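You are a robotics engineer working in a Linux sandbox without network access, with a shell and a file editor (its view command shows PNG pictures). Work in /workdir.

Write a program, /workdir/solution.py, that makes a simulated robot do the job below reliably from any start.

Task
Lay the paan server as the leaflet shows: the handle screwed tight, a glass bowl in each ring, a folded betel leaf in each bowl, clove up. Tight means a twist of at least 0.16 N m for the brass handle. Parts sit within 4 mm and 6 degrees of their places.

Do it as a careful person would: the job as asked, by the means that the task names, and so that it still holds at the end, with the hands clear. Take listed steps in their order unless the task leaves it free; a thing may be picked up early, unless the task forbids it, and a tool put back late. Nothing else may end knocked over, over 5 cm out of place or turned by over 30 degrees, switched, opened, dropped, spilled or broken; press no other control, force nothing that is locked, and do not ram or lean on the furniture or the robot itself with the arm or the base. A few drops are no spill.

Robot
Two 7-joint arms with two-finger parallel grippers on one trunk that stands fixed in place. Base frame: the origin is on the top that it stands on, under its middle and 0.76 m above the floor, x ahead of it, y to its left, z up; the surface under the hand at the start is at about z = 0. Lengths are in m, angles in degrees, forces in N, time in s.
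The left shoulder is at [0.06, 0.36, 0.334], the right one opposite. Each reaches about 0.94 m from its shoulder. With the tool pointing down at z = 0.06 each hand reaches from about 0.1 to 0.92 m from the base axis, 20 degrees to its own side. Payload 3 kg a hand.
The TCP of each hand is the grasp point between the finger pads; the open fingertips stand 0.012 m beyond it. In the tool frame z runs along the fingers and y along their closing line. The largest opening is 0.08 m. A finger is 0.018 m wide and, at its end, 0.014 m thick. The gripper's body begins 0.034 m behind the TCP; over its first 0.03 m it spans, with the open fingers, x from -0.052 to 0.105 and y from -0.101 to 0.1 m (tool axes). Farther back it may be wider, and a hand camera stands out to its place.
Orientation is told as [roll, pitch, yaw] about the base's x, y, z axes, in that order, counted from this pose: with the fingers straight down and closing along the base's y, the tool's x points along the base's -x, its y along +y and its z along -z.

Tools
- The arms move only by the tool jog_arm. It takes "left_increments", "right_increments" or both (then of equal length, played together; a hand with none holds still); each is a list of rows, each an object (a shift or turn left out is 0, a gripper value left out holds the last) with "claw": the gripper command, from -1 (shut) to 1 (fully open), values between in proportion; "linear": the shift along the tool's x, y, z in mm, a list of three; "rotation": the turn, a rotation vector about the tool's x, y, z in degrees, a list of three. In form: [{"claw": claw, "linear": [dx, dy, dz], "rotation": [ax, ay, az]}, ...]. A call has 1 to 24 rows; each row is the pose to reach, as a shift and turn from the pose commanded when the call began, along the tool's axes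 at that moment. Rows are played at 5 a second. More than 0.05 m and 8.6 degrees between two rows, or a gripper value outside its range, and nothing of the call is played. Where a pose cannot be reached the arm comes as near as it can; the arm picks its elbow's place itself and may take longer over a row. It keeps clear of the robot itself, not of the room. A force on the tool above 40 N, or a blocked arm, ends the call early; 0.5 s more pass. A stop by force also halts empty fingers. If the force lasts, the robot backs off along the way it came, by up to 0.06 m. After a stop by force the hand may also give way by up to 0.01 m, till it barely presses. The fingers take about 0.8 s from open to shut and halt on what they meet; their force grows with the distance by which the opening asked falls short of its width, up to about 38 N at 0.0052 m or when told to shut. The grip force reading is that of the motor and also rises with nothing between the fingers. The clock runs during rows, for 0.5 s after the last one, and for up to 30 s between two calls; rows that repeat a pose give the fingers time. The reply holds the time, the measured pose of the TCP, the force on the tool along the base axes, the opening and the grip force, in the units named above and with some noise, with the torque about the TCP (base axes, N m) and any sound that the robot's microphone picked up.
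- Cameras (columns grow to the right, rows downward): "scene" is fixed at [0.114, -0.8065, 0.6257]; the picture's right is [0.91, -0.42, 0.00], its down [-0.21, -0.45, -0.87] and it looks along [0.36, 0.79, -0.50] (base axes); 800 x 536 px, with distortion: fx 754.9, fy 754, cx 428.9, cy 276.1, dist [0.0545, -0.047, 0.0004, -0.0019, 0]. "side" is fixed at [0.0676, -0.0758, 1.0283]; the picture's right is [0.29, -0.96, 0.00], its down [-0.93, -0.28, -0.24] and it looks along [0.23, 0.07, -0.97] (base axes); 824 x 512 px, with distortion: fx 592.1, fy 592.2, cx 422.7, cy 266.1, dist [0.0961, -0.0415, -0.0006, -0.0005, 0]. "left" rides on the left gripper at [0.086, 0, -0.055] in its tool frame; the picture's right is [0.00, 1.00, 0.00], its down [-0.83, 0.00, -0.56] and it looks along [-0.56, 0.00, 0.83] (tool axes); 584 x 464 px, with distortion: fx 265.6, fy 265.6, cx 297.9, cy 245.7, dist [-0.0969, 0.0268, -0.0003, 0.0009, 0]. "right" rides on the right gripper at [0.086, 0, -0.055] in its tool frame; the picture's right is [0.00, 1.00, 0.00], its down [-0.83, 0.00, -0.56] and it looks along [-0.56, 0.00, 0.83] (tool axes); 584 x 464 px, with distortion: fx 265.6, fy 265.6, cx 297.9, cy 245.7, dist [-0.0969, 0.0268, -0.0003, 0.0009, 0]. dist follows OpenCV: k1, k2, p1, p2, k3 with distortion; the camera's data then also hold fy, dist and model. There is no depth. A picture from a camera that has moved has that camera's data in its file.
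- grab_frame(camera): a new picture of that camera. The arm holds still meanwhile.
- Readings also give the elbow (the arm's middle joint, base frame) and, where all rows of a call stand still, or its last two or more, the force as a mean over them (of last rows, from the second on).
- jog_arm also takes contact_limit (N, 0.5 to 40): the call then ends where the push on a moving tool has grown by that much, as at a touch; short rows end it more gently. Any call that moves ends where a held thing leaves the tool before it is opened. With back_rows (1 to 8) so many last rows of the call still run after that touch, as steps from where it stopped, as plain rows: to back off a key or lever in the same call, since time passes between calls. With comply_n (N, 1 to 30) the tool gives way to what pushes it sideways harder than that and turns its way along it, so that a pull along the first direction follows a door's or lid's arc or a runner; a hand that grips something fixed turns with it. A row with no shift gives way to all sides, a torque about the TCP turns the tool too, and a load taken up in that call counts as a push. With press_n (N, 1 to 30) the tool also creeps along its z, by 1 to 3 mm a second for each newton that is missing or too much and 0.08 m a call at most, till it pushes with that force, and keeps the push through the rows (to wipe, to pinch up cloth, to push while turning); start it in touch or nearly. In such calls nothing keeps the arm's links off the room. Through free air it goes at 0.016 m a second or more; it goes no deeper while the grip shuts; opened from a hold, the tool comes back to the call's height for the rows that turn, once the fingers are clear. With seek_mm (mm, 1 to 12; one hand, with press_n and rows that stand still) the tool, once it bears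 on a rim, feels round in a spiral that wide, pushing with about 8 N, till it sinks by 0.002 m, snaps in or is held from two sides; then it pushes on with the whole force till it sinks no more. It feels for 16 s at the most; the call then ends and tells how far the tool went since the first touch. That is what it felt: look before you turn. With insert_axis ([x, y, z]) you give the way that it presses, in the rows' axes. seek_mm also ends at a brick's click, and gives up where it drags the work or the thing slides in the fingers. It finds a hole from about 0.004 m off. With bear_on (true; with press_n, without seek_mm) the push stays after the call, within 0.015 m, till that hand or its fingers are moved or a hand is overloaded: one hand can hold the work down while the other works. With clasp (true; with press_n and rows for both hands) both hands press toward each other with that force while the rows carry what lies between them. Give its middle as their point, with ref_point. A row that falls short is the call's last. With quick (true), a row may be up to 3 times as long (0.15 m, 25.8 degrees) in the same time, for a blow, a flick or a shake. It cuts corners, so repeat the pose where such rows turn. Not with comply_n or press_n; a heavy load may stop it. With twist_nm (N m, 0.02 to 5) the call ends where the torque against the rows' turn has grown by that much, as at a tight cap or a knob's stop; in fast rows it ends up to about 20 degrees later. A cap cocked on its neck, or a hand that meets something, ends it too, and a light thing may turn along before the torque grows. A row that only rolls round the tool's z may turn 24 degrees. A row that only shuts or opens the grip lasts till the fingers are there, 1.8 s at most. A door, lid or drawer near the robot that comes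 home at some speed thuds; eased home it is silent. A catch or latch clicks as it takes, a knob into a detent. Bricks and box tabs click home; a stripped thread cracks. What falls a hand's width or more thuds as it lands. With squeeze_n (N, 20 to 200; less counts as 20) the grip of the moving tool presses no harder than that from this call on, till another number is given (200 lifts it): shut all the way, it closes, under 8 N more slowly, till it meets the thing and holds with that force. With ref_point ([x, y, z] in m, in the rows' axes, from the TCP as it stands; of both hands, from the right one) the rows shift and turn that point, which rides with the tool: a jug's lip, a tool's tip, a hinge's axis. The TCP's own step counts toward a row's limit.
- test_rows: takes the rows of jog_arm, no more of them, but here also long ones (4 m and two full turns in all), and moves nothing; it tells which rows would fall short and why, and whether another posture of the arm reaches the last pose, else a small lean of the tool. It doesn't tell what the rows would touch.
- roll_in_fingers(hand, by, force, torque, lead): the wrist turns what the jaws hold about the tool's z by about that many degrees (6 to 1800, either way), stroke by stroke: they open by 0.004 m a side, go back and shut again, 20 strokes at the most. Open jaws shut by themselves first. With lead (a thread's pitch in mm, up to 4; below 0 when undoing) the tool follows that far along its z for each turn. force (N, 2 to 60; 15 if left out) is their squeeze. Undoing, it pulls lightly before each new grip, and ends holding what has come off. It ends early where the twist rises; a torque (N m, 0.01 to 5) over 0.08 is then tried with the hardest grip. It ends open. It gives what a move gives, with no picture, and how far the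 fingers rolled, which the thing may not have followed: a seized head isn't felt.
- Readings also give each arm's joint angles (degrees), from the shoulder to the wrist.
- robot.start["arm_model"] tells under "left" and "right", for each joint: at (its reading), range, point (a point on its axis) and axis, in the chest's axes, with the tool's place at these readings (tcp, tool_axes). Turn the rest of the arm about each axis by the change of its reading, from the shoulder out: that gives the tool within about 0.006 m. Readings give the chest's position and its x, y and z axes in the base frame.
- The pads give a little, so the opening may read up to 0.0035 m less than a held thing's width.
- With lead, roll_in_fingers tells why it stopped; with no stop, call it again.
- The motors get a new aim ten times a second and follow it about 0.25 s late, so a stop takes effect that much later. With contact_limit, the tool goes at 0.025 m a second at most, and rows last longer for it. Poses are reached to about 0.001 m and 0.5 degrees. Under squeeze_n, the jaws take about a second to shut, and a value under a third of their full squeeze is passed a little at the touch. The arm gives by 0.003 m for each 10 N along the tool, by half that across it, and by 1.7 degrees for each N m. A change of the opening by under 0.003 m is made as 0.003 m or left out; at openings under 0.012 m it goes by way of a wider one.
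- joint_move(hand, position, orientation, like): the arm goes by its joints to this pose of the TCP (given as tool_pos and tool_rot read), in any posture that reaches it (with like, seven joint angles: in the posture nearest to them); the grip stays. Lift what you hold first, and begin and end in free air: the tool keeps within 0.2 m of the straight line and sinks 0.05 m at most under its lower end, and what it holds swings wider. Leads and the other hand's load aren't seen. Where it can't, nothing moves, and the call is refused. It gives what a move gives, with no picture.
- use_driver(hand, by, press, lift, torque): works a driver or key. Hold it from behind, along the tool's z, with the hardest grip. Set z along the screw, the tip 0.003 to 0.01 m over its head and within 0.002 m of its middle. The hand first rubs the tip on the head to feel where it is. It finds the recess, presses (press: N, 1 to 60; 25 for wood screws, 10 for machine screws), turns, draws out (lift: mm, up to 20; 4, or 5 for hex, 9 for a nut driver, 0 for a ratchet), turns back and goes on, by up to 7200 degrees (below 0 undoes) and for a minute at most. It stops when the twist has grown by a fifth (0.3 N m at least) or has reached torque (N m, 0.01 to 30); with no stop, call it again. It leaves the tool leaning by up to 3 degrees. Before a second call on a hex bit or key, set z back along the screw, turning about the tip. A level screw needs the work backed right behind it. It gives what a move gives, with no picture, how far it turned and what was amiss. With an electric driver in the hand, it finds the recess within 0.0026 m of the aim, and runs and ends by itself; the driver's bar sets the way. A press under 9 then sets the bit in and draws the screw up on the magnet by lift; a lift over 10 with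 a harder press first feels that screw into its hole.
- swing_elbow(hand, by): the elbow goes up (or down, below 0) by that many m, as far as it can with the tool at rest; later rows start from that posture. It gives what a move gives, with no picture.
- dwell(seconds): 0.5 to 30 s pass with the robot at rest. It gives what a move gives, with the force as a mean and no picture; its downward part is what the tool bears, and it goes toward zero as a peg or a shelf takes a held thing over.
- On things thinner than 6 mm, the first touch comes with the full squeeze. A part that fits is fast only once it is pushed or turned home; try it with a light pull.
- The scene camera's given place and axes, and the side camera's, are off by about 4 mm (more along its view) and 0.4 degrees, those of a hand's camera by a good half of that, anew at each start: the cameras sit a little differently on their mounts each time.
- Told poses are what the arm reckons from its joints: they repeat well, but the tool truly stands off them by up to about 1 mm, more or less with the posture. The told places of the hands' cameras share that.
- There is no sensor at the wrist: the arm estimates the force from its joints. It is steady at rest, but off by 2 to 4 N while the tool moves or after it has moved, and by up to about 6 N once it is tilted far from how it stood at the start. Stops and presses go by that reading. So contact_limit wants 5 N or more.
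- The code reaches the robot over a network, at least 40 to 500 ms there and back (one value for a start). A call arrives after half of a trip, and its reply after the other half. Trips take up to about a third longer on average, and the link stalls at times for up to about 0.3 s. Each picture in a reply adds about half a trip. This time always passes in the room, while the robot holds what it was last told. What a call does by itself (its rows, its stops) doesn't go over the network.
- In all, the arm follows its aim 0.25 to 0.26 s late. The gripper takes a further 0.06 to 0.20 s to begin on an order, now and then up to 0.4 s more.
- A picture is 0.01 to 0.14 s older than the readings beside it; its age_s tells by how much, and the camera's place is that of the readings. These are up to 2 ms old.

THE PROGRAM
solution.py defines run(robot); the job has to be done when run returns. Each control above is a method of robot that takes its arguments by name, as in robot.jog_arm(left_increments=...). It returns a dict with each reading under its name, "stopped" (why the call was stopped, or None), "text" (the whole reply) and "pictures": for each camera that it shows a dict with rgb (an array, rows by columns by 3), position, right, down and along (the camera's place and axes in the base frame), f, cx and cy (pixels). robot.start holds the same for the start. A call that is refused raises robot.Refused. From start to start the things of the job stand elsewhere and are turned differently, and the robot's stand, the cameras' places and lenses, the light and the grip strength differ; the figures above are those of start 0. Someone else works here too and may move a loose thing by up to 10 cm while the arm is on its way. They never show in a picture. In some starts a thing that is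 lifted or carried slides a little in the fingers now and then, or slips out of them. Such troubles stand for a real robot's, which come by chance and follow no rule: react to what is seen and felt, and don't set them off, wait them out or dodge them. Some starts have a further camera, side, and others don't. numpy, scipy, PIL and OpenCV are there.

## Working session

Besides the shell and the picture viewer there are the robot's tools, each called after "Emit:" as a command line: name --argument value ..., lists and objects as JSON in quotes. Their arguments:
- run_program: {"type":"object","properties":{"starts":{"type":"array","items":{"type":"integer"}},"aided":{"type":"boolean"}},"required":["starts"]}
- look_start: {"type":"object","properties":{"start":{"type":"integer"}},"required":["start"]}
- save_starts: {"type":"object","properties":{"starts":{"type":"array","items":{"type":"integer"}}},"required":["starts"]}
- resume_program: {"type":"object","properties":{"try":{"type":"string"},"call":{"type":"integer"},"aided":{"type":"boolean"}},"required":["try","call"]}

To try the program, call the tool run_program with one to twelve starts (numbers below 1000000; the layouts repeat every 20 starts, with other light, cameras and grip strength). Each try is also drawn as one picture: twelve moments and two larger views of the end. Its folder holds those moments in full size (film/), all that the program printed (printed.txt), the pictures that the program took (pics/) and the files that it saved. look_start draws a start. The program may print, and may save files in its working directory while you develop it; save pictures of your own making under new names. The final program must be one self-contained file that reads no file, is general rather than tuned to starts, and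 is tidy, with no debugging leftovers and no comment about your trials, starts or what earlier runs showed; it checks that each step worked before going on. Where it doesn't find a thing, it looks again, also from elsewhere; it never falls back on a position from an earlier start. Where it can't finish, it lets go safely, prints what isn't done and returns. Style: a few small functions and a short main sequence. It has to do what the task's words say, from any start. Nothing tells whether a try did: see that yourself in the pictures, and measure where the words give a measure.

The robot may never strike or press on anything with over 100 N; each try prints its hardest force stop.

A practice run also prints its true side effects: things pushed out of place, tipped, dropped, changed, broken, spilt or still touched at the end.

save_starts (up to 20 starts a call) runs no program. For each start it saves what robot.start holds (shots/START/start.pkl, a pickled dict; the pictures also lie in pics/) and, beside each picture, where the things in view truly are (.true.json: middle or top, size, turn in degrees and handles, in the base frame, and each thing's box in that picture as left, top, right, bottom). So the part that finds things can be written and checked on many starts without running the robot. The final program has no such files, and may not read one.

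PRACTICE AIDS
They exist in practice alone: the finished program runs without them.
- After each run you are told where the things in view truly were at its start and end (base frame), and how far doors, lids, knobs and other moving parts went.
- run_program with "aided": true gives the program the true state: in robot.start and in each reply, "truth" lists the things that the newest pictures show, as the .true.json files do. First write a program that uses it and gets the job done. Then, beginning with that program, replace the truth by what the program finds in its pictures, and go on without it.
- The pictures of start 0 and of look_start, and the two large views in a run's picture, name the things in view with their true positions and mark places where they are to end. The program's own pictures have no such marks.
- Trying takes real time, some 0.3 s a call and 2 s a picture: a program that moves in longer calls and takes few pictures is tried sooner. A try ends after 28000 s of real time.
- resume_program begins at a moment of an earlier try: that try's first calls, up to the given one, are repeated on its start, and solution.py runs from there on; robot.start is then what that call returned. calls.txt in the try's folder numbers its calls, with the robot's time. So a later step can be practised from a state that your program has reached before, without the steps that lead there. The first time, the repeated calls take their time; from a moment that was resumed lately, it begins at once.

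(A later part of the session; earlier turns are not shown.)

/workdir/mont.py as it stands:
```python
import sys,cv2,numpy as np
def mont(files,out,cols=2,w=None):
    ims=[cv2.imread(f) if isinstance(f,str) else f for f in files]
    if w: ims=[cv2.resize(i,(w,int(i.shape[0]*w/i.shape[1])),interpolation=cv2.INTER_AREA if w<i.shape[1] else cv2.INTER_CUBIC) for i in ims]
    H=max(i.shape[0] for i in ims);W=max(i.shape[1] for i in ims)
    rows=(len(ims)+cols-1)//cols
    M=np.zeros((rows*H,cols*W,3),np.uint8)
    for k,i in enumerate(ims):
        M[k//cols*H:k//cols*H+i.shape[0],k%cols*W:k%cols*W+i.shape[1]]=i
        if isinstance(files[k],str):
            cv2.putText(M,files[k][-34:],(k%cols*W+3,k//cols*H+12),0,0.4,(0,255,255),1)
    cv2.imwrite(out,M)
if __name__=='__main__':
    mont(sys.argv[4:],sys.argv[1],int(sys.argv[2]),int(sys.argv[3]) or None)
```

View /workdir/v/a.png

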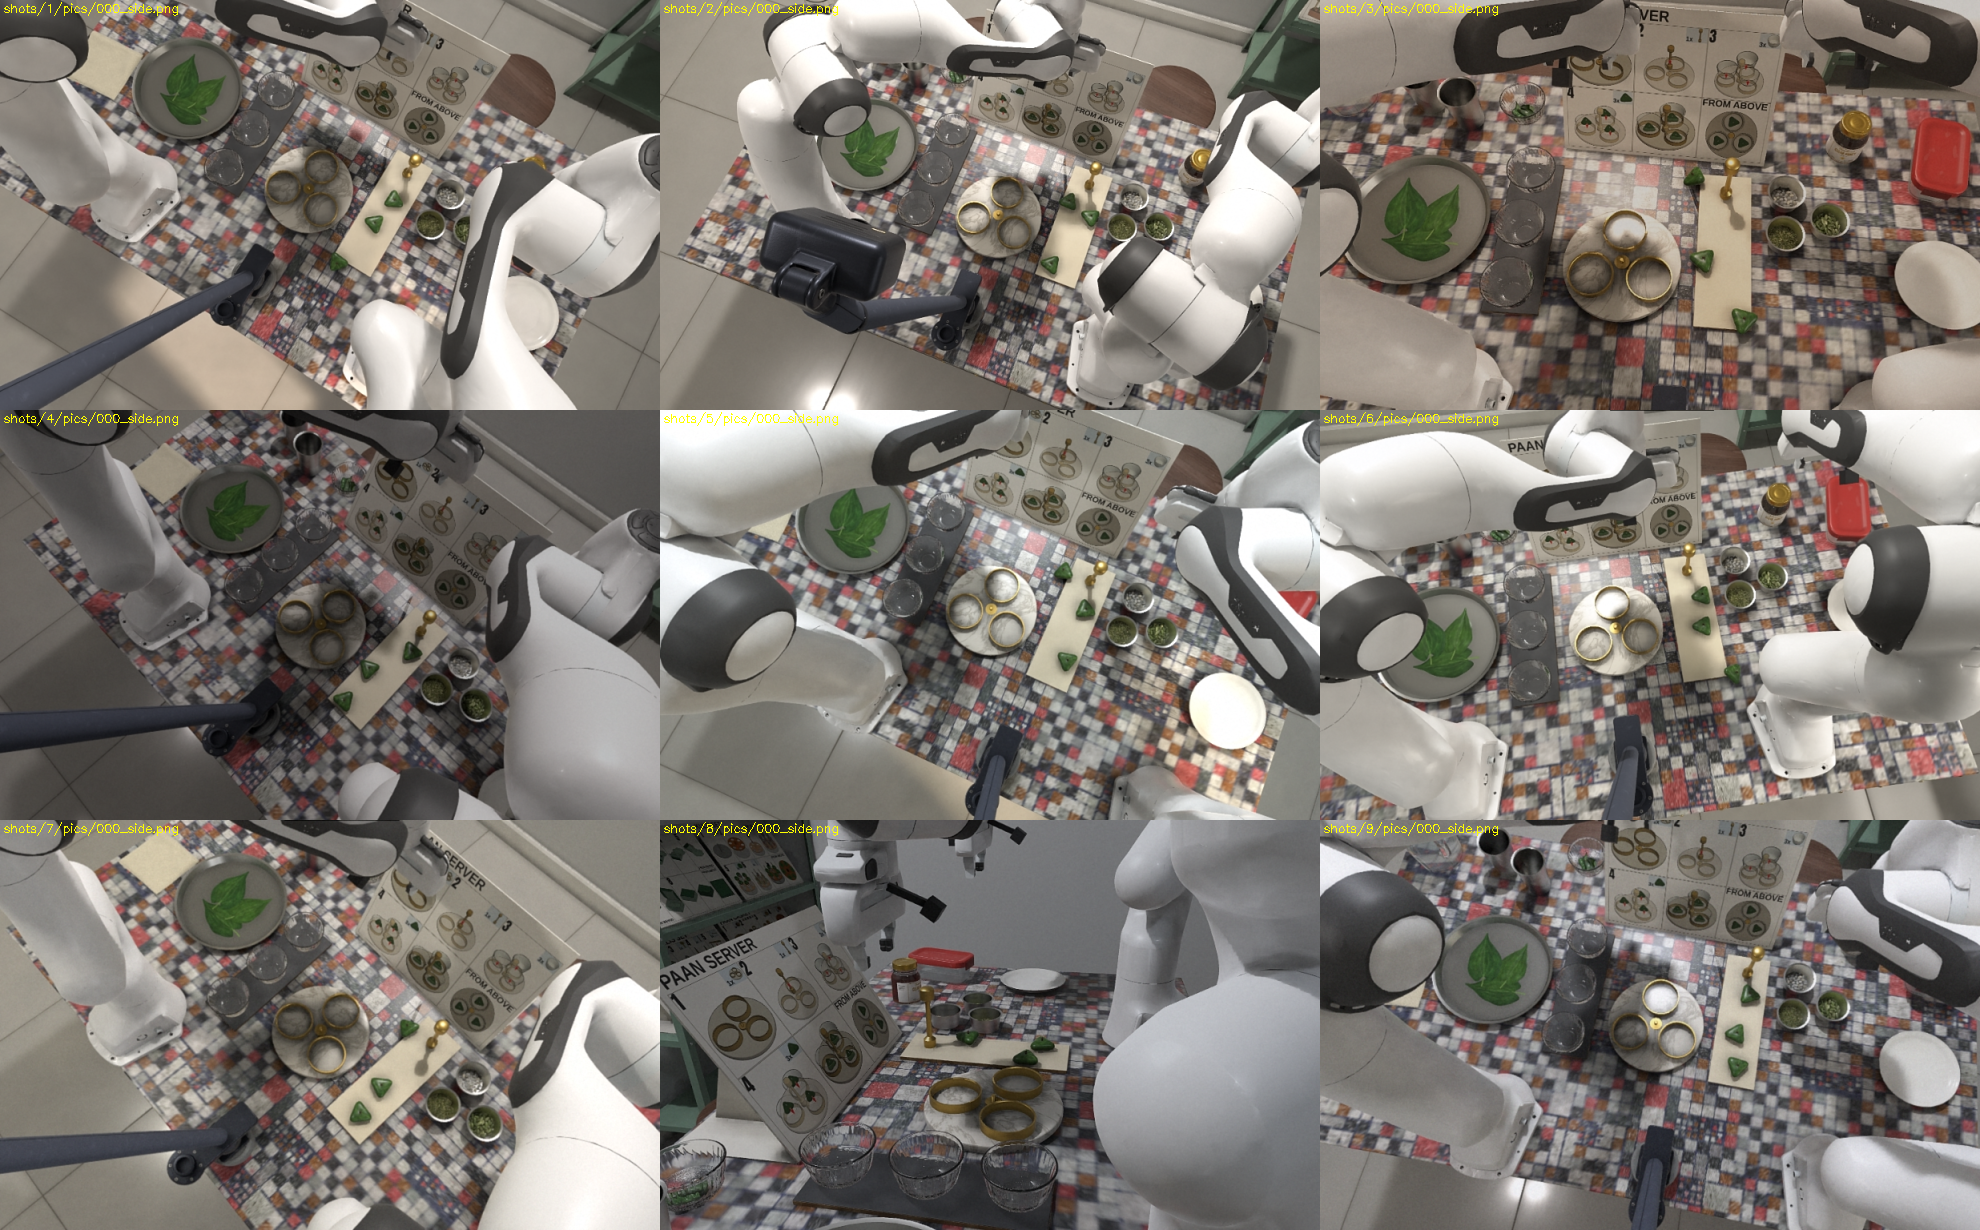

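View /workdir/v/b.png

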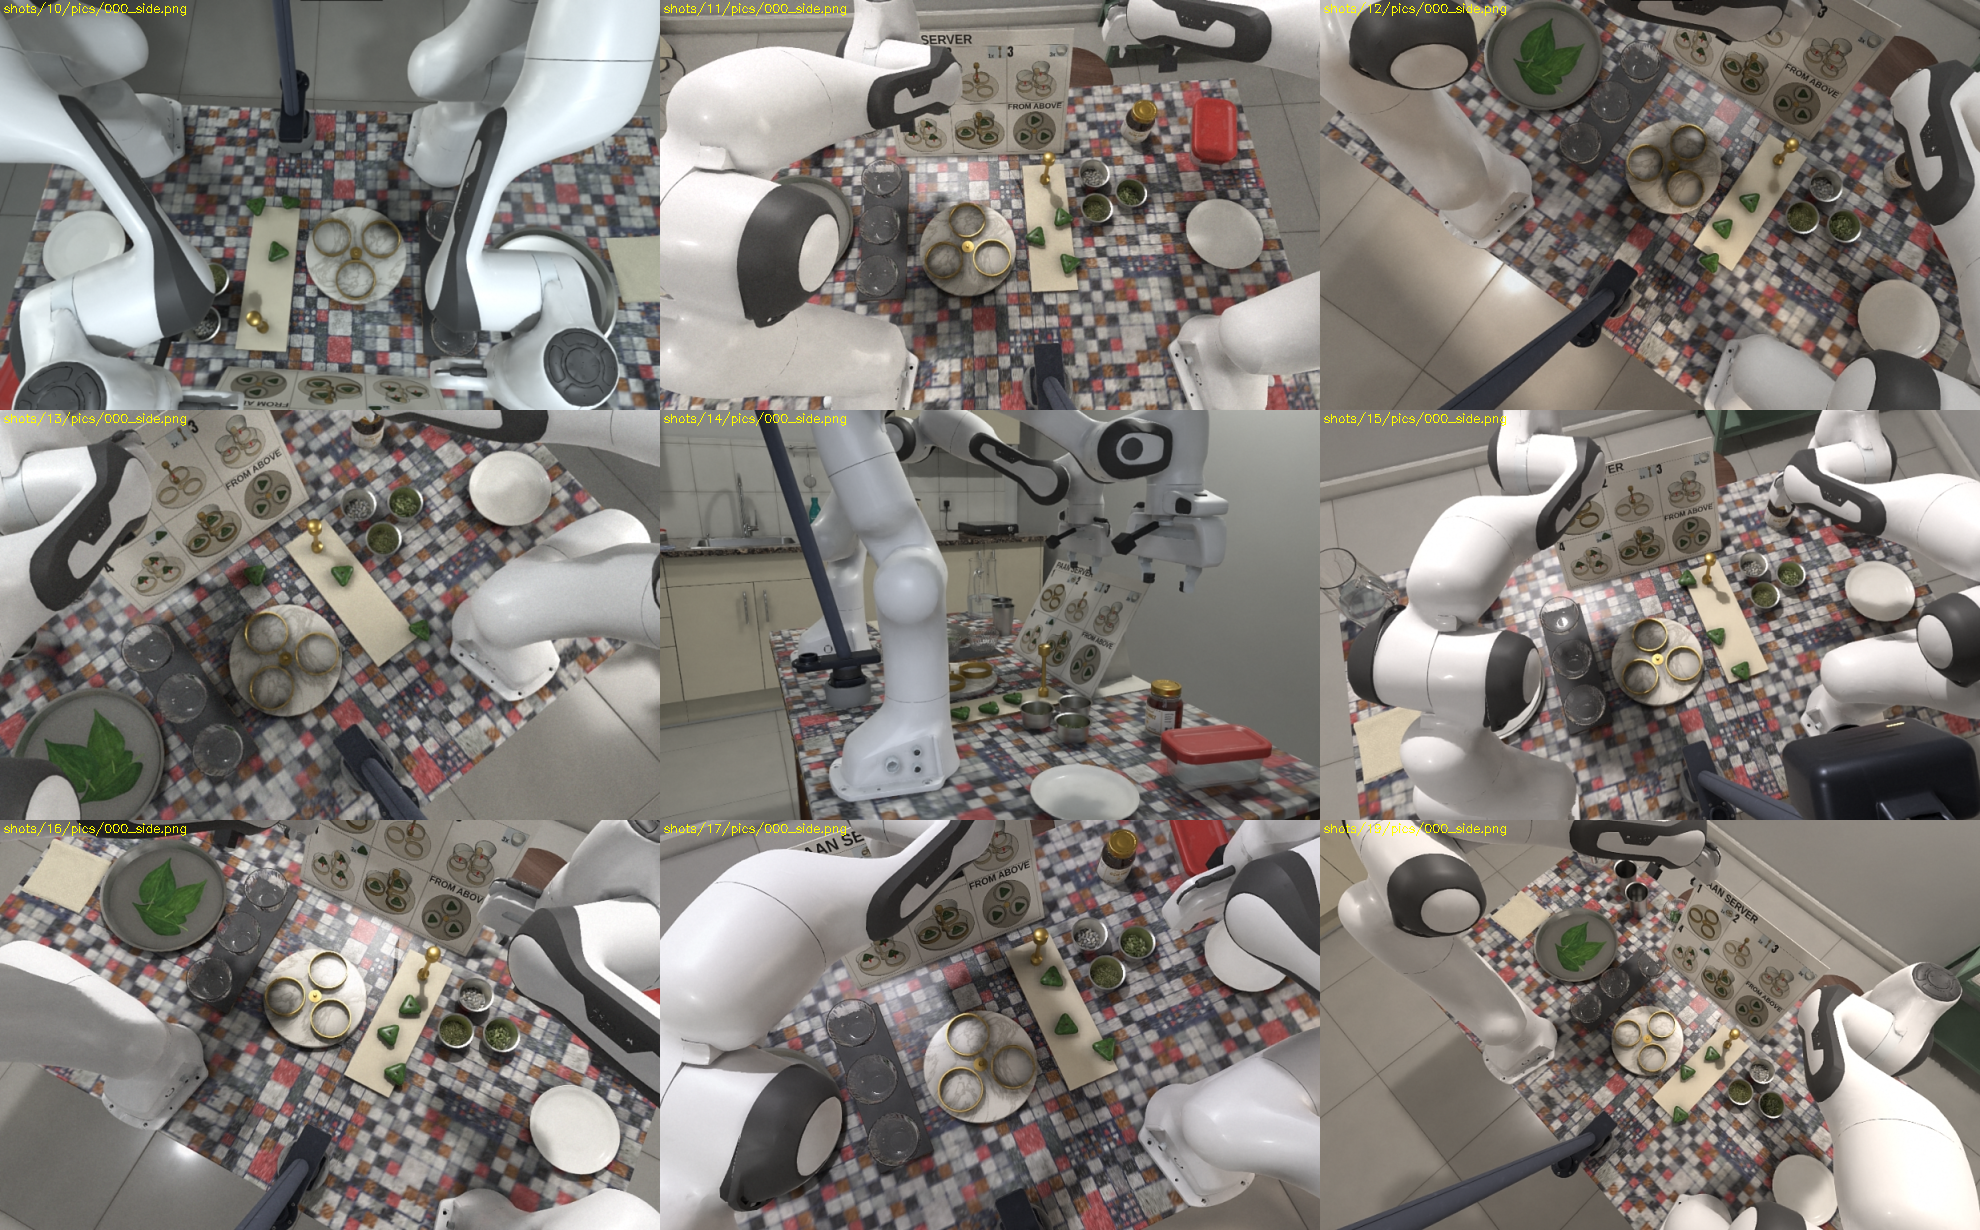

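View /workdir/v/c.png

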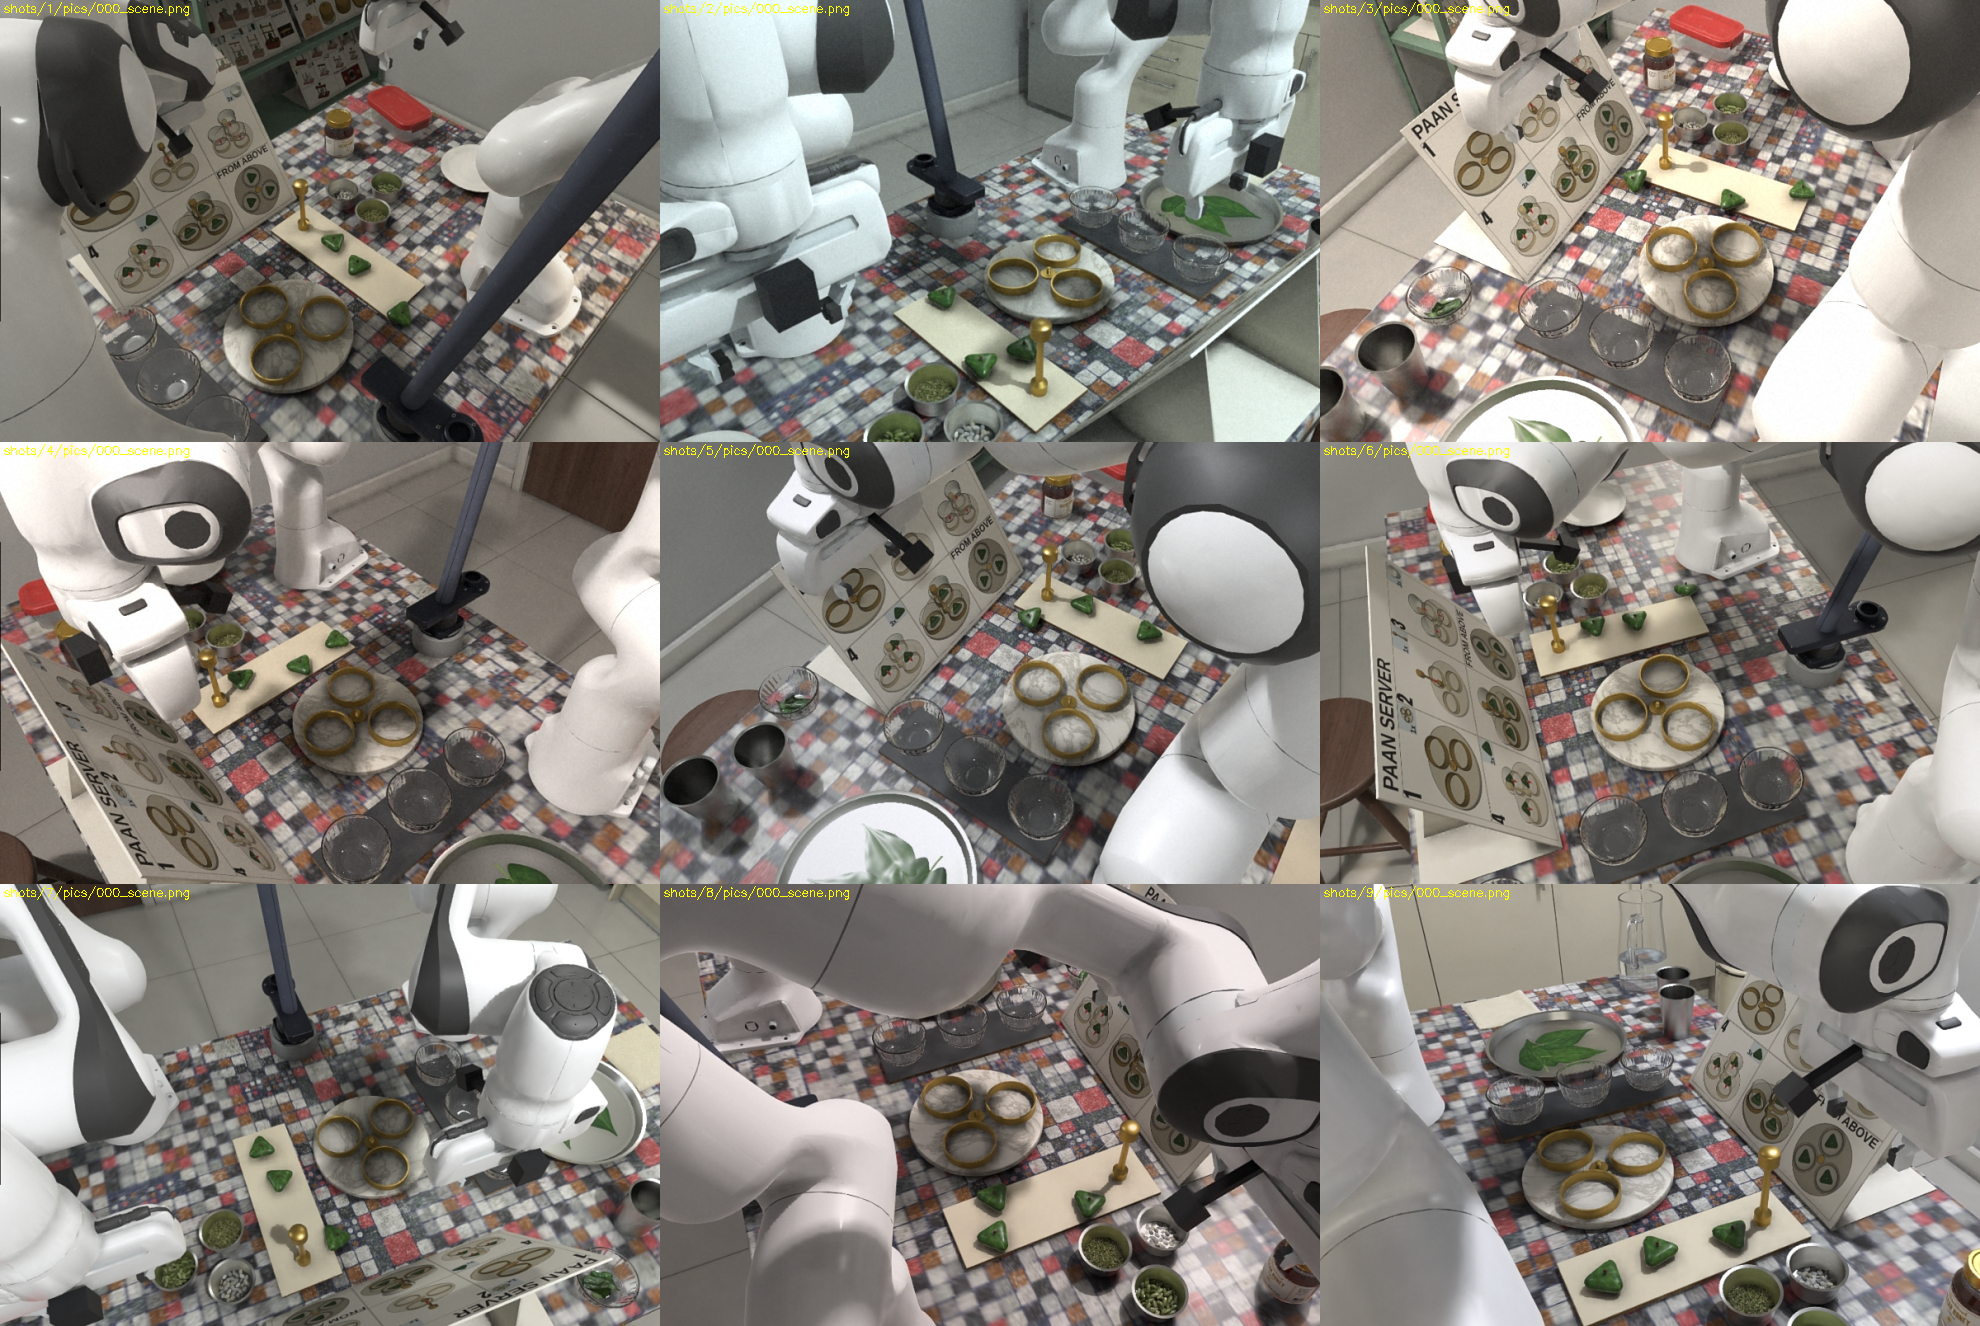

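View /workdir/v/d.png

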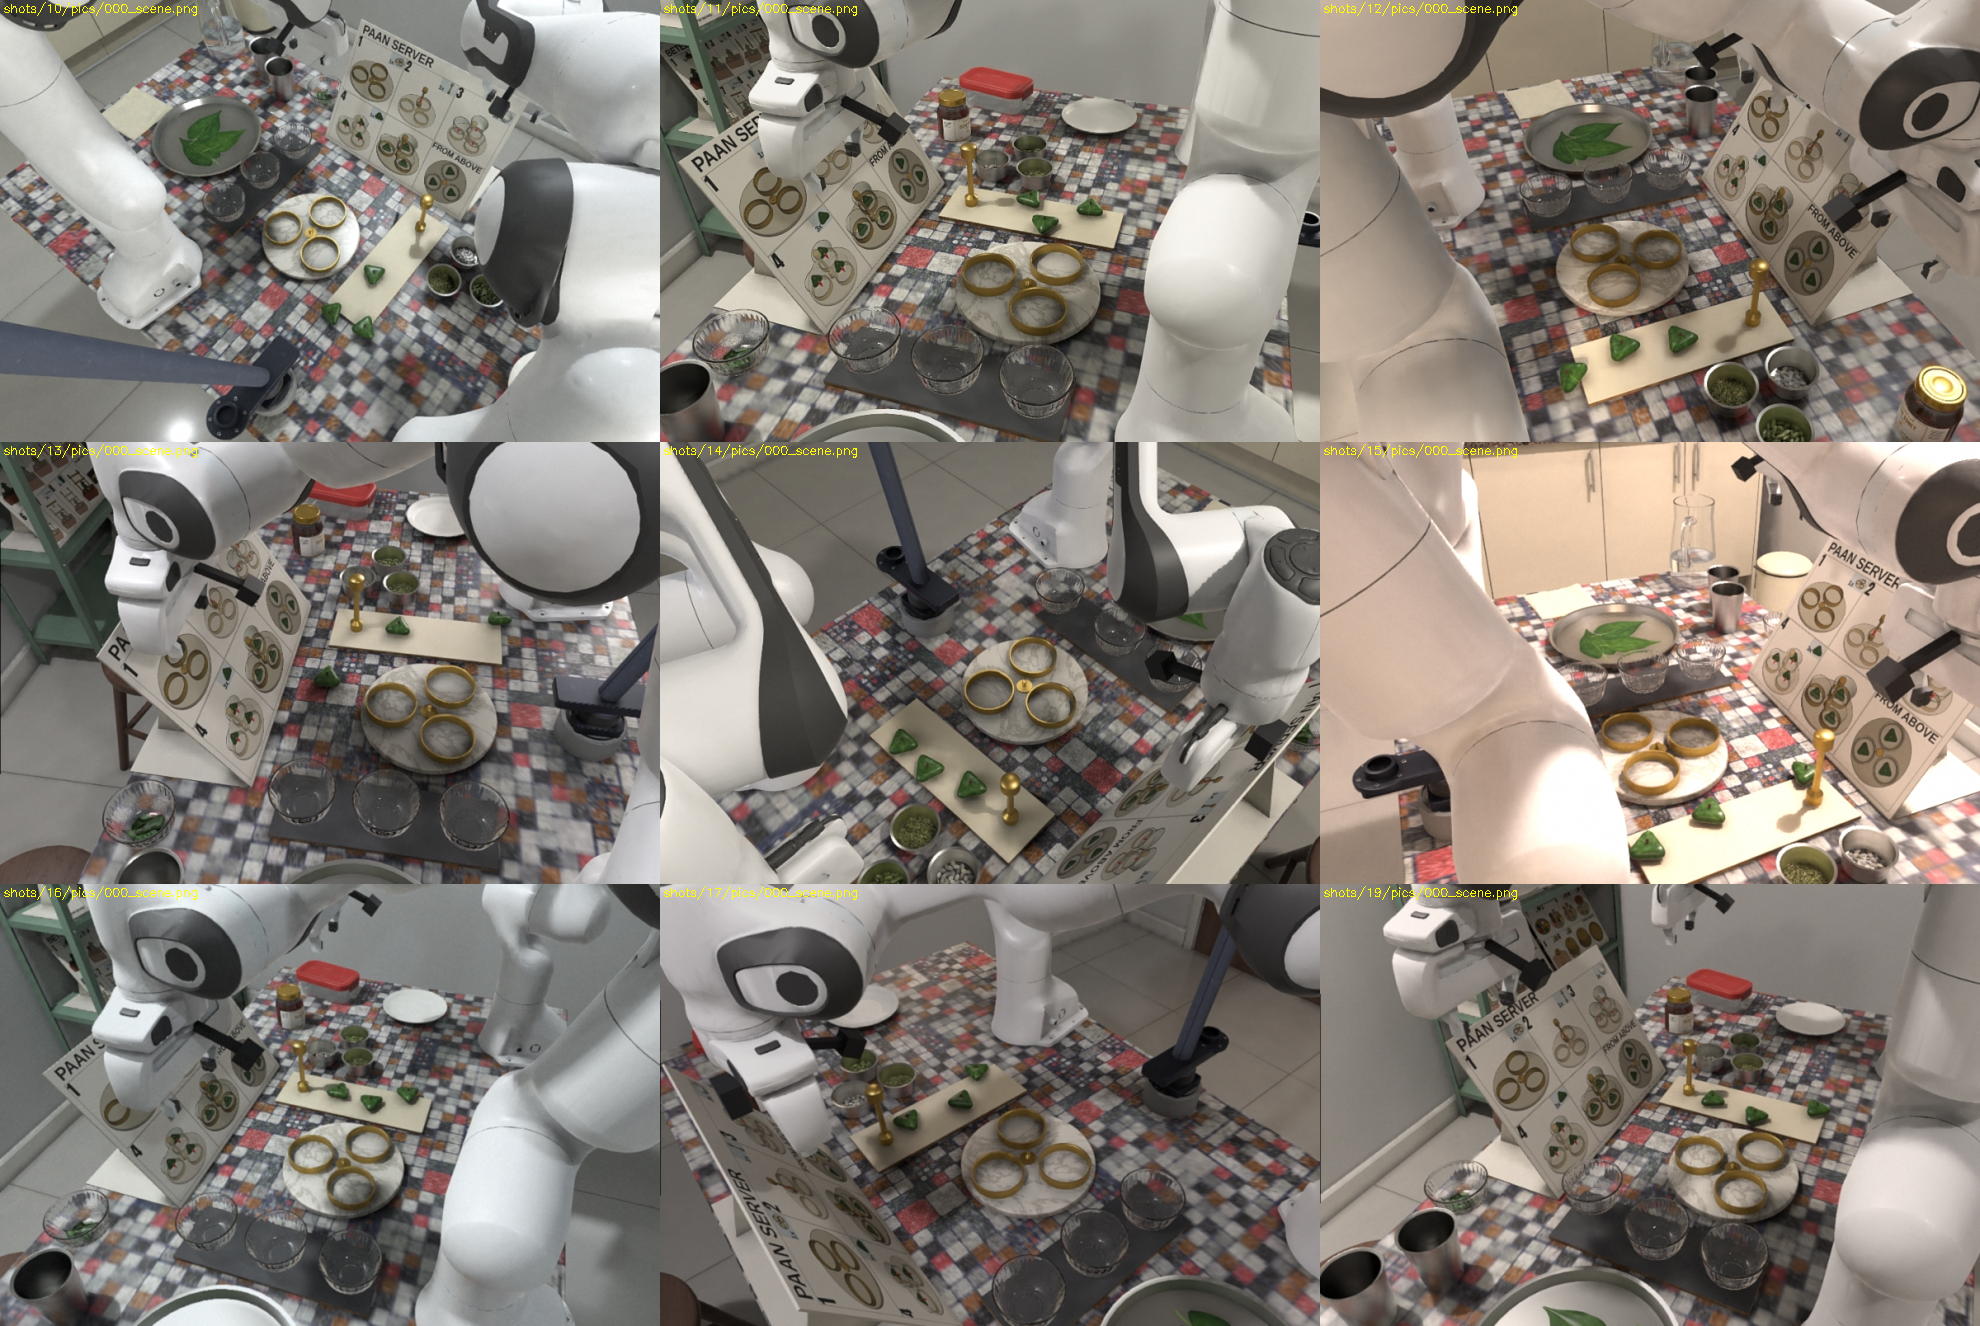

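```bash
cd /workdir; cat > lib0.py <<'E'
import numpy as np, cv2, pickle
from scipy.spatial.transform import Rotation as Rot
DOWN = np.diag([-1.0, 1.0, -1.0])
def rz(a): return Rot.from_euler('z', a, degrees=True).as_matrix()
def orient(yaw=0, pitch=0, roll=0):
    return Rot.from_euler('xyz', [roll, pitch, yaw], degrees=True).as_matrix() @ DOWN
class Arm:
    def __init__(s, robot, hand):
        s.robot, s.hand = robot, hand
        s.note(robot.start)
    def note(s, r):
        h = s.hand
        s.reply = r
        s.p = np.array(r[h+'_tool_pos'], float)
        s.R = Rot.from_euler('xyz', r[h+'_tool_rot'], degrees=True).as_matrix() @ DOWN
        s.width = r[h+'_grip_width']; s.force = np.array(r[h+'_force']); s.torque=np.array(r[h+'_torque'])
        s.q = r[h+'_joint angles']
        return r
    def show(s, tag=''):
        r=s.reply;h=s.hand
        print(tag, 't',r['clock'], h, r[h+'_tool_pos'], r[h+'_tool_rot'], 'F',r[h+'_force'],'T',r[h+'_torque'],'w',r[h+'_grip_width'],r[h+'_grasp_force'],'q',s.q,'stop',r['stopped'], {k:v for k,v in r.items() if not k.startswith(('left_','right_','chest')) and k not in('text','pictures','clock','stopped','truth','arm_model')} or '', list(r.get('pictures',{})))
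    def jog(s, rows, **kw):
        return s.note(s.robot.jog_arm(**{s.hand+'_increments': rows}, **kw))
    def move(s, p, R=None, step=0.035, turn=8.0, claw=None, **kw):
        p=np.array(p,float)
        R = s.R if R is None else R
        while True:
            d = s.R.T @ (p - s.p); w = Rot.from_matrix(s.R.T @ R).as_rotvec(degrees=True)
            n = max(1, int(np.ceil(max(np.linalg.norm(d)/step, np.linalg.norm(w)/turn))))
            rows = [{'linear': (d*1000*k/n).tolist(), 'rotation': (w*k/n).tolist()} for k in range(1, min(n,24)+1)]
            if claw is not None:
                for r in rows: r['claw']=claw
            r = s.jog(rows, **kw)
            if n <= 24 or r['stopped']: return r
    def grip(s, width, n=1, **kw):
        return s.jog([{'claw': float(np.clip(width/0.04-1,-1,1))}]*n, **kw)
    def look(s):
        r = s.robot.grab_frame(camera=s.hand)
        s.last=r
        return r['pictures'][s.hand]
def things(r,name): return [t for t in r['truth'] if t['name']==name]
E
cat > ex1.py <<'E'
def run(robot):
    L,R=Arm(robot,'left'),Arm(robot,'right')
    print(robot.start['truth'][:2])
    S=np.array(things(robot.start,'paan server')[0]['centre']);S[2]=0
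    def shot(a,p,o,tag):
        a.move(p,o);a.show(tag);a.look()
    L.move([0.45,0.15,0.33]);print(L.reply['text'])
    shot(L,S+[0.22,0.0,0.2],orient(0,-20),'leaflet')
    print(L.last.keys(),L.last['text'])
    shot(L,S+[0.21,-0.15,0.2],orient(0,0),'leaflet2')
    shot(L,S+[0.21,-0.02,0.2],orient(0,0),'leaflet3')
    shot(L,S+[0.22,-0.02,0.09],orient(0,-15),'leaflet4')
    shot(L,S+[0.22,0.1,0.11],orient(0,-15),'leaflet5')
    L.move(S+[0.2,0.1,0.25])
    shot(L,S+[0.1,0.1,0.33],orient(0,34),'over')
    shot(L,S+[0.04,0.0,0.12],orient(0,34),'server')
    shot(L,S+[0.0,0.0,0.12],orient(0,0),'server')
    shot(L,S+[0.0,0.0,0.06],orient(0,0),'stud')
    shot(L,S+[0.0,0.0,0.06],orient(-60,0),'stud')
    L.move(S+[0,0,0.2])
    shot(L,S+[0.09,0.195,0.2],orient(0,34),'bowls')
    shot(L,S+[0.05,0.195,0.15],orient(0,0),'bowls')
    shot(L,S+[0.05,0.195,0.09],orient(0,0),'bowls')
    shot(L,S+[0.05,0.195,0.09],orient(-90,0),'bowls')
    L.move(S+[0.05,0.35,0.3],orient(0))
    shot(R,S+[0.08,-0.19,0.25],orient(0,34),'board')
    shot(R,S+[0.165,-0.193,0.17],orient(0,0),'handle')
    shot(R,S+[0.06,-0.193,0.17],orient(0,0),'handle')
    shot(R,S+[0.09,-0.193,0.09],orient(0,-35),'handle')
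    shot(R,[0.344,-0.209,0.06],orient(0,0),'leaf')
    shot(R,[0.37,-0.209,0.06],orient(0,25),'leaf')
    shot(R,[0.30,-0.147,0.06],orient(0,25),'leaf')
    R.move([0.3,-0.3,0.25],orient())
E
cat lib0.py ex1.py > solution.py
```

```text
(no output)
```

Emit:
run_program --starts '[0]' --aided true

```text
start 0: the program ran to its end; ended at 52 s after 47 calls; force stops 0; side effects: none; picture: runs/002_start0/film.png
truly, at the start (base frame, m): paan server middle [0.305, 0.005, 0.016], turned -90.0 degrees; glass serving bowl middle [0.237, 0.2, 0.035], turned -90.0 degrees; folded betel leaf middle [0.273, -0.147, 0.02], turned 110.0 degrees; glass serving bowl middle [0.355, 0.2, 0.035], turned -50.0 degrees; folded betel leaf middle [0.344, -0.209, 0.02], turned 120.0 degrees; glass serving bowl middle [0.473, 0.2, 0.035], turned -10.0 degrees; folded betel leaf middle [0.456, -0.121, 0.015], turned 156.0 degrees; brass handle middle [0.47, -0.188, 0.071], turned -90.0 degrees; lid middle [0.6, -0.43, 0.093], turned -102.0 degrees; honey jar middle [0.6, -0.43, 0.048], turned -102.0 degrees; steel cup of cardamom pods middle [0.415, -0.385, 0.02], turned -90.0 degrees; lid middle [0.56, -0.6, 0.059], turned -12.0 degrees; steel cup of rock sugar middle [0.47, -0.305, 0.02], turned -90.0 degrees; food box middle [0.56, -0.6, 0.03], turned -12.0 degrees; leaflet middle [0.649, -0.016, 0.133], turned -88.0 degrees; steel cup of fennel seeds middle [0.38, -0.3, 0.02], turned -90.0 degrees
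truly, at the end (base frame, m): paan server middle [0.305, 0.005, 0.016], turned -90.0 degrees; glass serving bowl middle [0.237, 0.2, 0.035], turned -90.0 degrees; folded betel leaf middle [0.273, -0.147, 0.02], turned 110.0 degrees; glass serving bowl middle [0.355, 0.2, 0.035], turned -50.0 degrees; folded betel leaf middle [0.344, -0.209, 0.02], turned 120.0 degrees; glass serving bowl middle [0.473, 0.2, 0.035], turned -10.0 degrees; folded betel leaf middle [0.456, -0.121, 0.015], turned 156.0 degrees; brass handle middle [0.47, -0.188, 0.071], turned -90.0 degrees; steel cup of fennel seeds middle [0.38, -0.3, 0.02], turned -90.0 degrees; steel cup of cardamom pods middle [0.415, -0.385, 0.02], turned -90.0 degrees; leaf board middle [0.355, -0.188, 0.01], turned -90.0 degrees; steel cup of rock sugar middle [0.47, -0.305, 0.02], turned -90.0 degrees; fresh betel leaf middle [0.397, 0.366, 0.005], its own corners [[0.359, 0.405, 0.005], [0.345, 0.356, 0.006], [0.402, 0.34, 0.005], [0.416, 0.387, 0.004]], 100% lying open; fresh betel leaf middle [0.321, 0.405, 0.005], its own corners [[0.297, 0.348, 0.004], [0.355, 0.354, 0.005], [0.324, 0.47, 0.004], [0.321, 0.47, 0.004]], 100% lying open; steel thali middle [0.37, 0.41, 0.012], turned -90.0 degrees; fresh betel leaf middle [0.399, 0.444, 0.005], its own corners [[0.341, 0.461, 0.004], [0.356, 0.402, 0.006], [0.412, 0.412, 0.005], [0.395, 0.479, 0.004]], 100% lying open
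] stop None {"left joints allow a turn about the tool's z of": [220.0, -100.0]} []
bowls t 28.2 left [0.3543, 0.2003, 0.1497] [0.0, -0.4, 0.1] F [0.1, 0.2, 1.3] T [0.11, 0.02, 0.17] w 0.08 0.1 q [10.6, -15.9, 21.1, 167.8, 12.1, 27.3, 20.4] stop None {"left joints allow a turn about the tool's z of": [280.0, -130.0]} []
bowls t 29.4 left [0.3552, 0.1998, 0.09] [0.3, 0.2, 0.0] F [-0.2, -1.3, -1.1] T [0.24, -0.06, 0.15] w 0.08 0.1 q [5.4, -0.9, 23.5, 167.2, 0.8, 13.9, 28.0] stop None {"left joints allow a turn about the tool's z of": [230.0, -90.0]} []
bowls t 32.6 left [0.3554, 0.2001, 0.0896] [-0.3, -0.2, -90.5] F [0.7, -1.0, -1.5] T [0.09, 0.13, -0.04] w 0.08 0.1 q [8.0, -0.7, 20.9, 167.2, 2.5, 13.7, -64.1] stop None {"left joints allow a turn about the tool's z of": [140.0, -180.0]} []
board t 38.1 right [0.3847, -0.1843, 0.2501] [-0.3, 34.0, -0.2] F [1.7, -2.0, 0.1] T [0.24, 0.11, -0.01] w 0.08 0.1 q [6.5, -5.2, 15.5, 135.5, 13.2, 81.9, 15.9] stop None {"right joints allow a turn about the tool's z of": [100.0, -220.0]} []
handle t 39.9 right [0.4701, -0.1878, 0.1706] [0.4, 0.0, -0.2] F [0.2, -1.1, -1.3] T [0.03, 0.11, 0.12] w 0.08 0.0 q [5.9, -1.3, 16.9, 147.7, 1.3, 33.4, 21.9] stop None {"right joints allow a turn about the tool's z of": [90.0, -230.0]} []
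handle t 41.6 right [0.3652, -0.189, 0.1694] [0.0, 0.0, 0.3] F [1.7, -2.1, 0.1] T [0.25, 0.2, 0.02] w 0.08 0.0 q [12.3, -17.0, 19.3, 164.6, 10.5, 32.0, 21.6] stop None {"right joints allow a turn about the tool's z of": [130.0, -280.0]} []
handle t 43.9 right [0.3952, -0.1875, 0.0905] [0.0, -34.8, 0.1] F [1.5, -1.0, 0.0] T [-0.16, 0.34, 0.1] w 0.08 0.1 q [-79.0, -32.4, 120.4, 171.6, -1.9, -32.9, 53.3] stop None {"right joints allow a turn about the tool's z of": [80.0, -260.0]} []
leaf t 46.2 right [0.3433, -0.2095, 0.0595] [-0.1, -0.1, -0.2] F [2.7, -2.2, -0.3] T [0.23, 0.2, 0.12] w 0.08 0.0 q [-122.2, -6.5, 156.6, 168.0, 22.0, 6.4, 12.8] stop None {"right joints allow a turn about the tool's z of": [140.0, -230.0]} []
leaf t 47.8 right [0.3704, -0.2095, 0.0601] [-0.1, 24.9, 0.0] F [1.3, -1.4, -0.4] T [0.01, 0.25, 0.03] w 0.08 0.1 q [-115.3, -16.9, 141.2, 148.4, 29.4, 46.0, -0.7] stop None {"right joints allow a turn about the tool's z of": [140.0, -210.0]} []
leaf t 49.2 right [0.3003, -0.1462, 0.0598] [-0.1, 24.9, -0.1] F [1.2, -1.6, -0.2] T [0.1, 0.11, 0.1] w 0.08 0.1 q [-99.6, -13.2, 139.7, 153.9, 36.9, 42.7, 6.2] stop None {"right joints allow a turn about the tool's z of": [130.0, -220.0]} []
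```

```bash
cd /workdir; ls runs runs/002_start0 runs/002_start0/pics; cut -c1-330 runs/002_start0/printed.txt | head -60; head -20 runs/002_start0/calls.txt | cut -c1-200
```

```text
runs:
002_start0

runs/002_start0:
calls.txt
film
film.png
pics
printed.txt
solution.py

runs/002_start0/pics:
000_left.json
000_left.png
000_right.json
000_right.png
000_scene.json
000_scene.png
000_side.json
000_side.png
003_left.json
003_left.png
006_left.json
006_left.png
008_left.json
008_left.png
010_left.json
010_left.png
013_left.json
013_left.png
016_left.json
016_left.png
019_left.json
019_left.png
021_left.json
021_left.png
023_left.json
023_left.png
026_left.json
026_left.png
029_left.json
029_left.png
032_left.json
032_left.png
034_left.json
034_left.png
036_left.json
036_left.png
040_right.json
040_right.png
042_right.json
042_right.png
045_right.json
045_right.png
047_right.json
047_right.png
049_right.json
049_right.png
052_right.json
052_right.png
054_right.json
054_right.png
[{'name': 'paan server', 'centre': [0.305, 0.005, 0.016], 'size': [0.224, 0.224, 0.032], 'yaw': -90.0, 'tilt': 0, 'foot_top_z': [0.0, 0.032]}, {'name': 'glass serving bowl', 'centre': [0.237, 0.2, 0.035], 'size': [0.096, 0.095, 0.054], 'yaw': -90.0, 'tilt': 0, 'foot_top_z': [0.008, 0.062]}]
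clock: 1.6
left_tool_pos: [0.4498, 0.1499, 0.3293]
left_tool_rot: [0.0, 0.0, 0.0]
left_force: [-0.6, -0.2, -2.1]
left_torque: [0.0, -0.06, 0.02]
left_grip_width: 0.08
left_grasp_force: 0.1
left_joint angles: [22.2, -17.9, 5.9, 138.3, 2.1, 59.5, 26.7]
left_elbow: [0.0392, 0.359, 0.66]
right_tool_pos: [0.5243, -0.4199, 0.2481]
right_tool_rot: [0.0, 0.0, 0.0]
right_force: [1.3, 0.3, -0.6]
right_torque: [-0.03, 0.17, 0.02]
right_grip_width: 0.08
right_grasp_force: 0.0
right_joint angles: [-8.0, -6.9, 0.6, 140.1, 0.1, 46.9, -7.4]
right_elbow: [0.103, -0.3649, 0.6579]
left joints allow a turn about the tool's z of: [280.0, -100.0]
chest position: [-0.0002, -0.0001, 0.3339]
chest axes: [[1.0, 0.0001, 0.0], [-0.0001, 1.0, 0.0], [0.0, 0.0, 1.0]]
leaflet t 3.4 left [0.5247, 0.005, 0.2009] [0.2, -19.9, -0.2] F [-0.6, -0.5, -0.9] T [0.03, -0.02, 0.04] w 0.08 0.1 q [26.2, 11.9, 11.8, 128.8, -33.0, 27.4, 65.1] stop None {"left joints allow a turn about the tool's z of": [290.0, -60.0]} []
dict_keys(['stopped', 'text', 'taken', 'truth', 'pictures']) taken
leaflet2 t 5.2 left [0.5158, -0.1454, 0.1995] [0.1, 0.1, 0.2] F [0.7, 2.6, -2.1] T [-0.26, 0.13, 0.12] w 0.08 0.1 q [30.5, 32.5, 20.6, 94.5, -13.3, 55.5, 55.9] stop None {"left joints allow a turn about the tool's z of": [290.0, -70.0]} []
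leaflet3 t 7.0 left [0.5148, -0.0144, 0.2002] [-0.4, -0.3, 0.1] F [-0.4, -0.4, -1.7] T [-0.08, -0.05, 0.08] w 0.08 0.0 q [19.7, 17.1, 20.4, 118.0, -8.1, 45.8, 45.0] stop None {"left joints allow a turn about the tool's z of": [280.0, -80.0]} []
leaflet4 t 8.6 left [0.5251, -0.0155, 0.0905] [0.1, -14.6, 0.0] F [1.1, -0.8, -0.4] T [0.07, 0.08, -0.01] w 0.08 0.0 q [32.2, 27.8, 5.9, 122.7, -33.8, 21.2, 67.9] stop None {"left joints allow a turn about the tool's z of": [300.0, -120.0]} []
leaflet5 t 10.2 left [0.5252, 0.1056, 0.1095] [-0.2, -15.1, -0.1] F [-0.8, -1.0, -1.3] T [0.1, -0.13, 0.0] w 0.08 0.0 q [22.4, 17.3, 3.7, 138.0, -34.2, 13.3, 58.3] stop None {"left joints allow a turn about the tool's z of": [290.0, -130.0]} []
over t 14.2 left [0.4047, 0.1058, 0.3302] [-0.1, 33.5, -0.3] F [-0.7, 0.3, -2.0] T [-0.11, -0.02, 0.07] w 0.08 0.1 q [20.9, -2.2, 7.9, 120.0, 15.6, 92.3, 24.8] stop None {"left joints allow a turn about the tool's z of": [230.0, -90.0]} []
server t 16.4 left [0.3444, 0.0052, 0.1196] [0.3, 34.0, 0.3] F [1.1, -0.2, -2.8] T [-0.05, 0.17, 0.01] w 0.08 0.1 q [28.7, 19.0, 14.9, 128.0, 20.6, 61.0, 29.6] stop None {"left joints allow a turn about the tool's z of": [290.0, -90.0]} []
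server t 18.3 left [0.3041, 0.0056, 0.1198] [-0.2, 0.1, 0.1] F [0.3, -1.2, 0.2] T [0.02, -0.02, 0.02] w 0.08 0.1 q [40.4, 4.8, 14.5, 150.9, -2.5, 24.3, 57.2] stop None {"left joints allow a turn about the tool's z of": [270.0, -60.0]} []
stud t 19.5 left [0.3057, 0.0049, 0.0603] [-0.1, 0.3, -0.3] F [1.5, -0.6, -0.9] T [-0.01, 0.09, 0.0] w 0.08 0.0 q [42.3, 15.9, 10.9, 149.1, -10.1, 15.6, 62.2] stop None {"left joints allow a turn about the tool's z of": [310.0, -110.0]} []
stud t 21.9 left [0.3057, 0.0051, 0.0594] [0.1, 0.1, -60.0] F [0.1, -2.2, -1.3] T [0.25, -0.02, -0.02] w 0.08 0.1 q [30.0, 17.2, 21.0, 148.5, -22.2, 16.6, 11.5] stop None {"left joints allow a turn about the tool's z of": [250.0, -170.0]} []
bowls t 26.2 left [0.3958, 0.1998, 0.2008] [-0.1, 33.9, 0.1] F [0.4, -0.5, -1.1] T [0.01, -0.01, -0.04] w 0.08 0.1 q [5.8, 0.6, 14.2, 137.2, 11.5, 74.7, 13.9] stop None {"left joints allow a turn about the tool's z of": [220.0, -100.0]} []
bowls t 28.2 left [0.3543, 0.2003, 0.1497] [0.0, -0.4, 0.1] F [0.1, 0.2, 1.3] T [0.11, 0.02, 0.17] w 0.08 0.1 q [10.6, -15.9, 21.1, 167.8, 12.1, 27.3, 20.4] stop None {"left joints allow a turn about the tool's z of": [280.0, -130.0]} []
bowls t 29.4 left [0.3552, 0.1998, 0.09] [0.3, 0.2, 0.0] F [-0.2, -1.3, -1.1] T [0.24, -0.06, 0.15] w 0.08 0.1 q [5.4, -0.9, 23.5, 167.2, 0.8, 13.9, 28.0] stop None {"left joints allow a turn about the tool's z of": [230.0, -90.0]} []
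bowls t 32.6 left [0.3554, 0.2001, 0.0896] [-0.3, -0.2, -90.5] F [0.7, -1.0, -1.5] T [0.09, 0.13, -0.04] w 0.08 0.1 q [8.0, -0.7, 20.9, 167.2, 2.5, 13.7, -64.1] stop None {"left joints allow a turn about the tool's z of": [140.0, -180.0]} []
board t 38.1 right [0.3847, -0.1843, 0.2501] [-0.3, 34.0, -0.2] F [1.7, -2.0, 0.1] T [0.24, 0.11, -0.01] w 0.08 0.1 q [6.5, -5.2, 15.5, 135.5, 13.2, 81.9, 15.9] stop None {"right joints allow a turn about the tool's z of": [100.0, -220.0]} []
handle t 39.9 right [0.4701, -0.1878, 0.1706] [0.4, 0.0, -0.2] F [0.2, -1.1, -1.3] T [0.03, 0.11, 0.12] w 0.08 0.0 q [5.9, -1.3, 16.9, 147.7, 1.3, 33.4, 21.9] stop None {"right joints allow a turn about the tool's z of": [90.0, -230.0]} []
handle t 41.6 right [0.3652, -0.189, 0.1694] [0.0, 0.0, 0.3] F [1.7, -2.1, 0.1] T [0.25, 0.2, 0.02] w 0.08 0.0 q [12.3, -17.0, 19.3, 164.6, 10.5, 32.0, 21.6] stop None {"right joints allow a turn about the tool's z of": [130.0, -280.0]} []
handle t 43.9 right [0.3952, -0.1875, 0.0905] [0.0, -34.8, 0.1] F [1.5, -1.0, 0.0] T [-0.16, 0.34, 0.1] w 0.08 0.1 q [-79.0, -32.4, 120.4, 171.6, -1.9, -32.9, 53.3] stop None {"right joints allow a turn about the tool's z of": [80.0, -260.0]} []
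leaf t 46.2 right [0.3433, -0.2095, 0.0595] [-0.1, -0.1, -0.2] F [2.7, -2.2, -0.3] T [0.23, 0.2, 0.12] w 0.08 0.0 q [-122.2, -6.5, 156.6, 168.0, 22.0, 6.4, 12.8] stop None {"right joints allow a turn about the tool's z of": [140.0, -230.0]} []
leaf t 47.8 right [0.3704, -0.2095, 0.0601] [-0.1, 24.9, 0.0] F [1.3, -1.4, -0.4] T [0.01, 0.25, 0.03] w 0.08 0.1 q [-115.3, -16.9, 141.2, 148.4, 29.4, 46.0, -0.7] stop None {"right joints allow a turn about the tool's z of": [140.0, -210.0]} []
leaf t 49.2 right [0.3003, -0.1462, 0.0598] [-0.1, 24.9, -0.1] F [1.2, -1.6, -0.2] T [0.1, 0.11, 0.1] w 0.08 0.1 q [-99.6, -13.2, 139.7, 153.9, 36.9, 42.7, 6.2] stop None {"right joints allow a turn about the tool's z of": [130.0, -220.0]} []
1 1.6 s jog_arm
2 3.4 s jog_arm
3 3.5 s grab_frame
4 5.2 s jog_arm
5 5.3 s grab_frame
6 7.0 s jog_arm
7 7.1 s grab_frame
8 8.6 s jog_arm
9 8.7 s grab_frame
10 10.2 s jog_arm
11 10.3 s grab_frame
12 12.0 s jog_arm
13 14.2 s jog_arm
14 14.3 s grab_frame
15 16.4 s jog_arm
16 16.5 s grab_frame
17 18.3 s jog_arm
18 18.4 s grab_frame
19 19.5 s jog_arm
20 19.6 s grab_frame
```

```bash
cd /workdir; P=runs/002_start0/pics; python3 - <<'E'
import cv2
from mont import mont
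P='runs/002_start0/pics/'
mont([cv2.rotate(cv2.imread(P+f'{n:03d}_left.png'),cv2.ROTATE_180) for n in (3,6,10,13)],'v/a.png',2,950)
E
python3 mont.py v/b.png 3 660 $P/{016,019,021,023,026,029,032,034,036}_left.png
python3 mont.py v/c.png 3 660 $P/{040,042,045,047,049,052}_right.png
```

```text
(no output)
```

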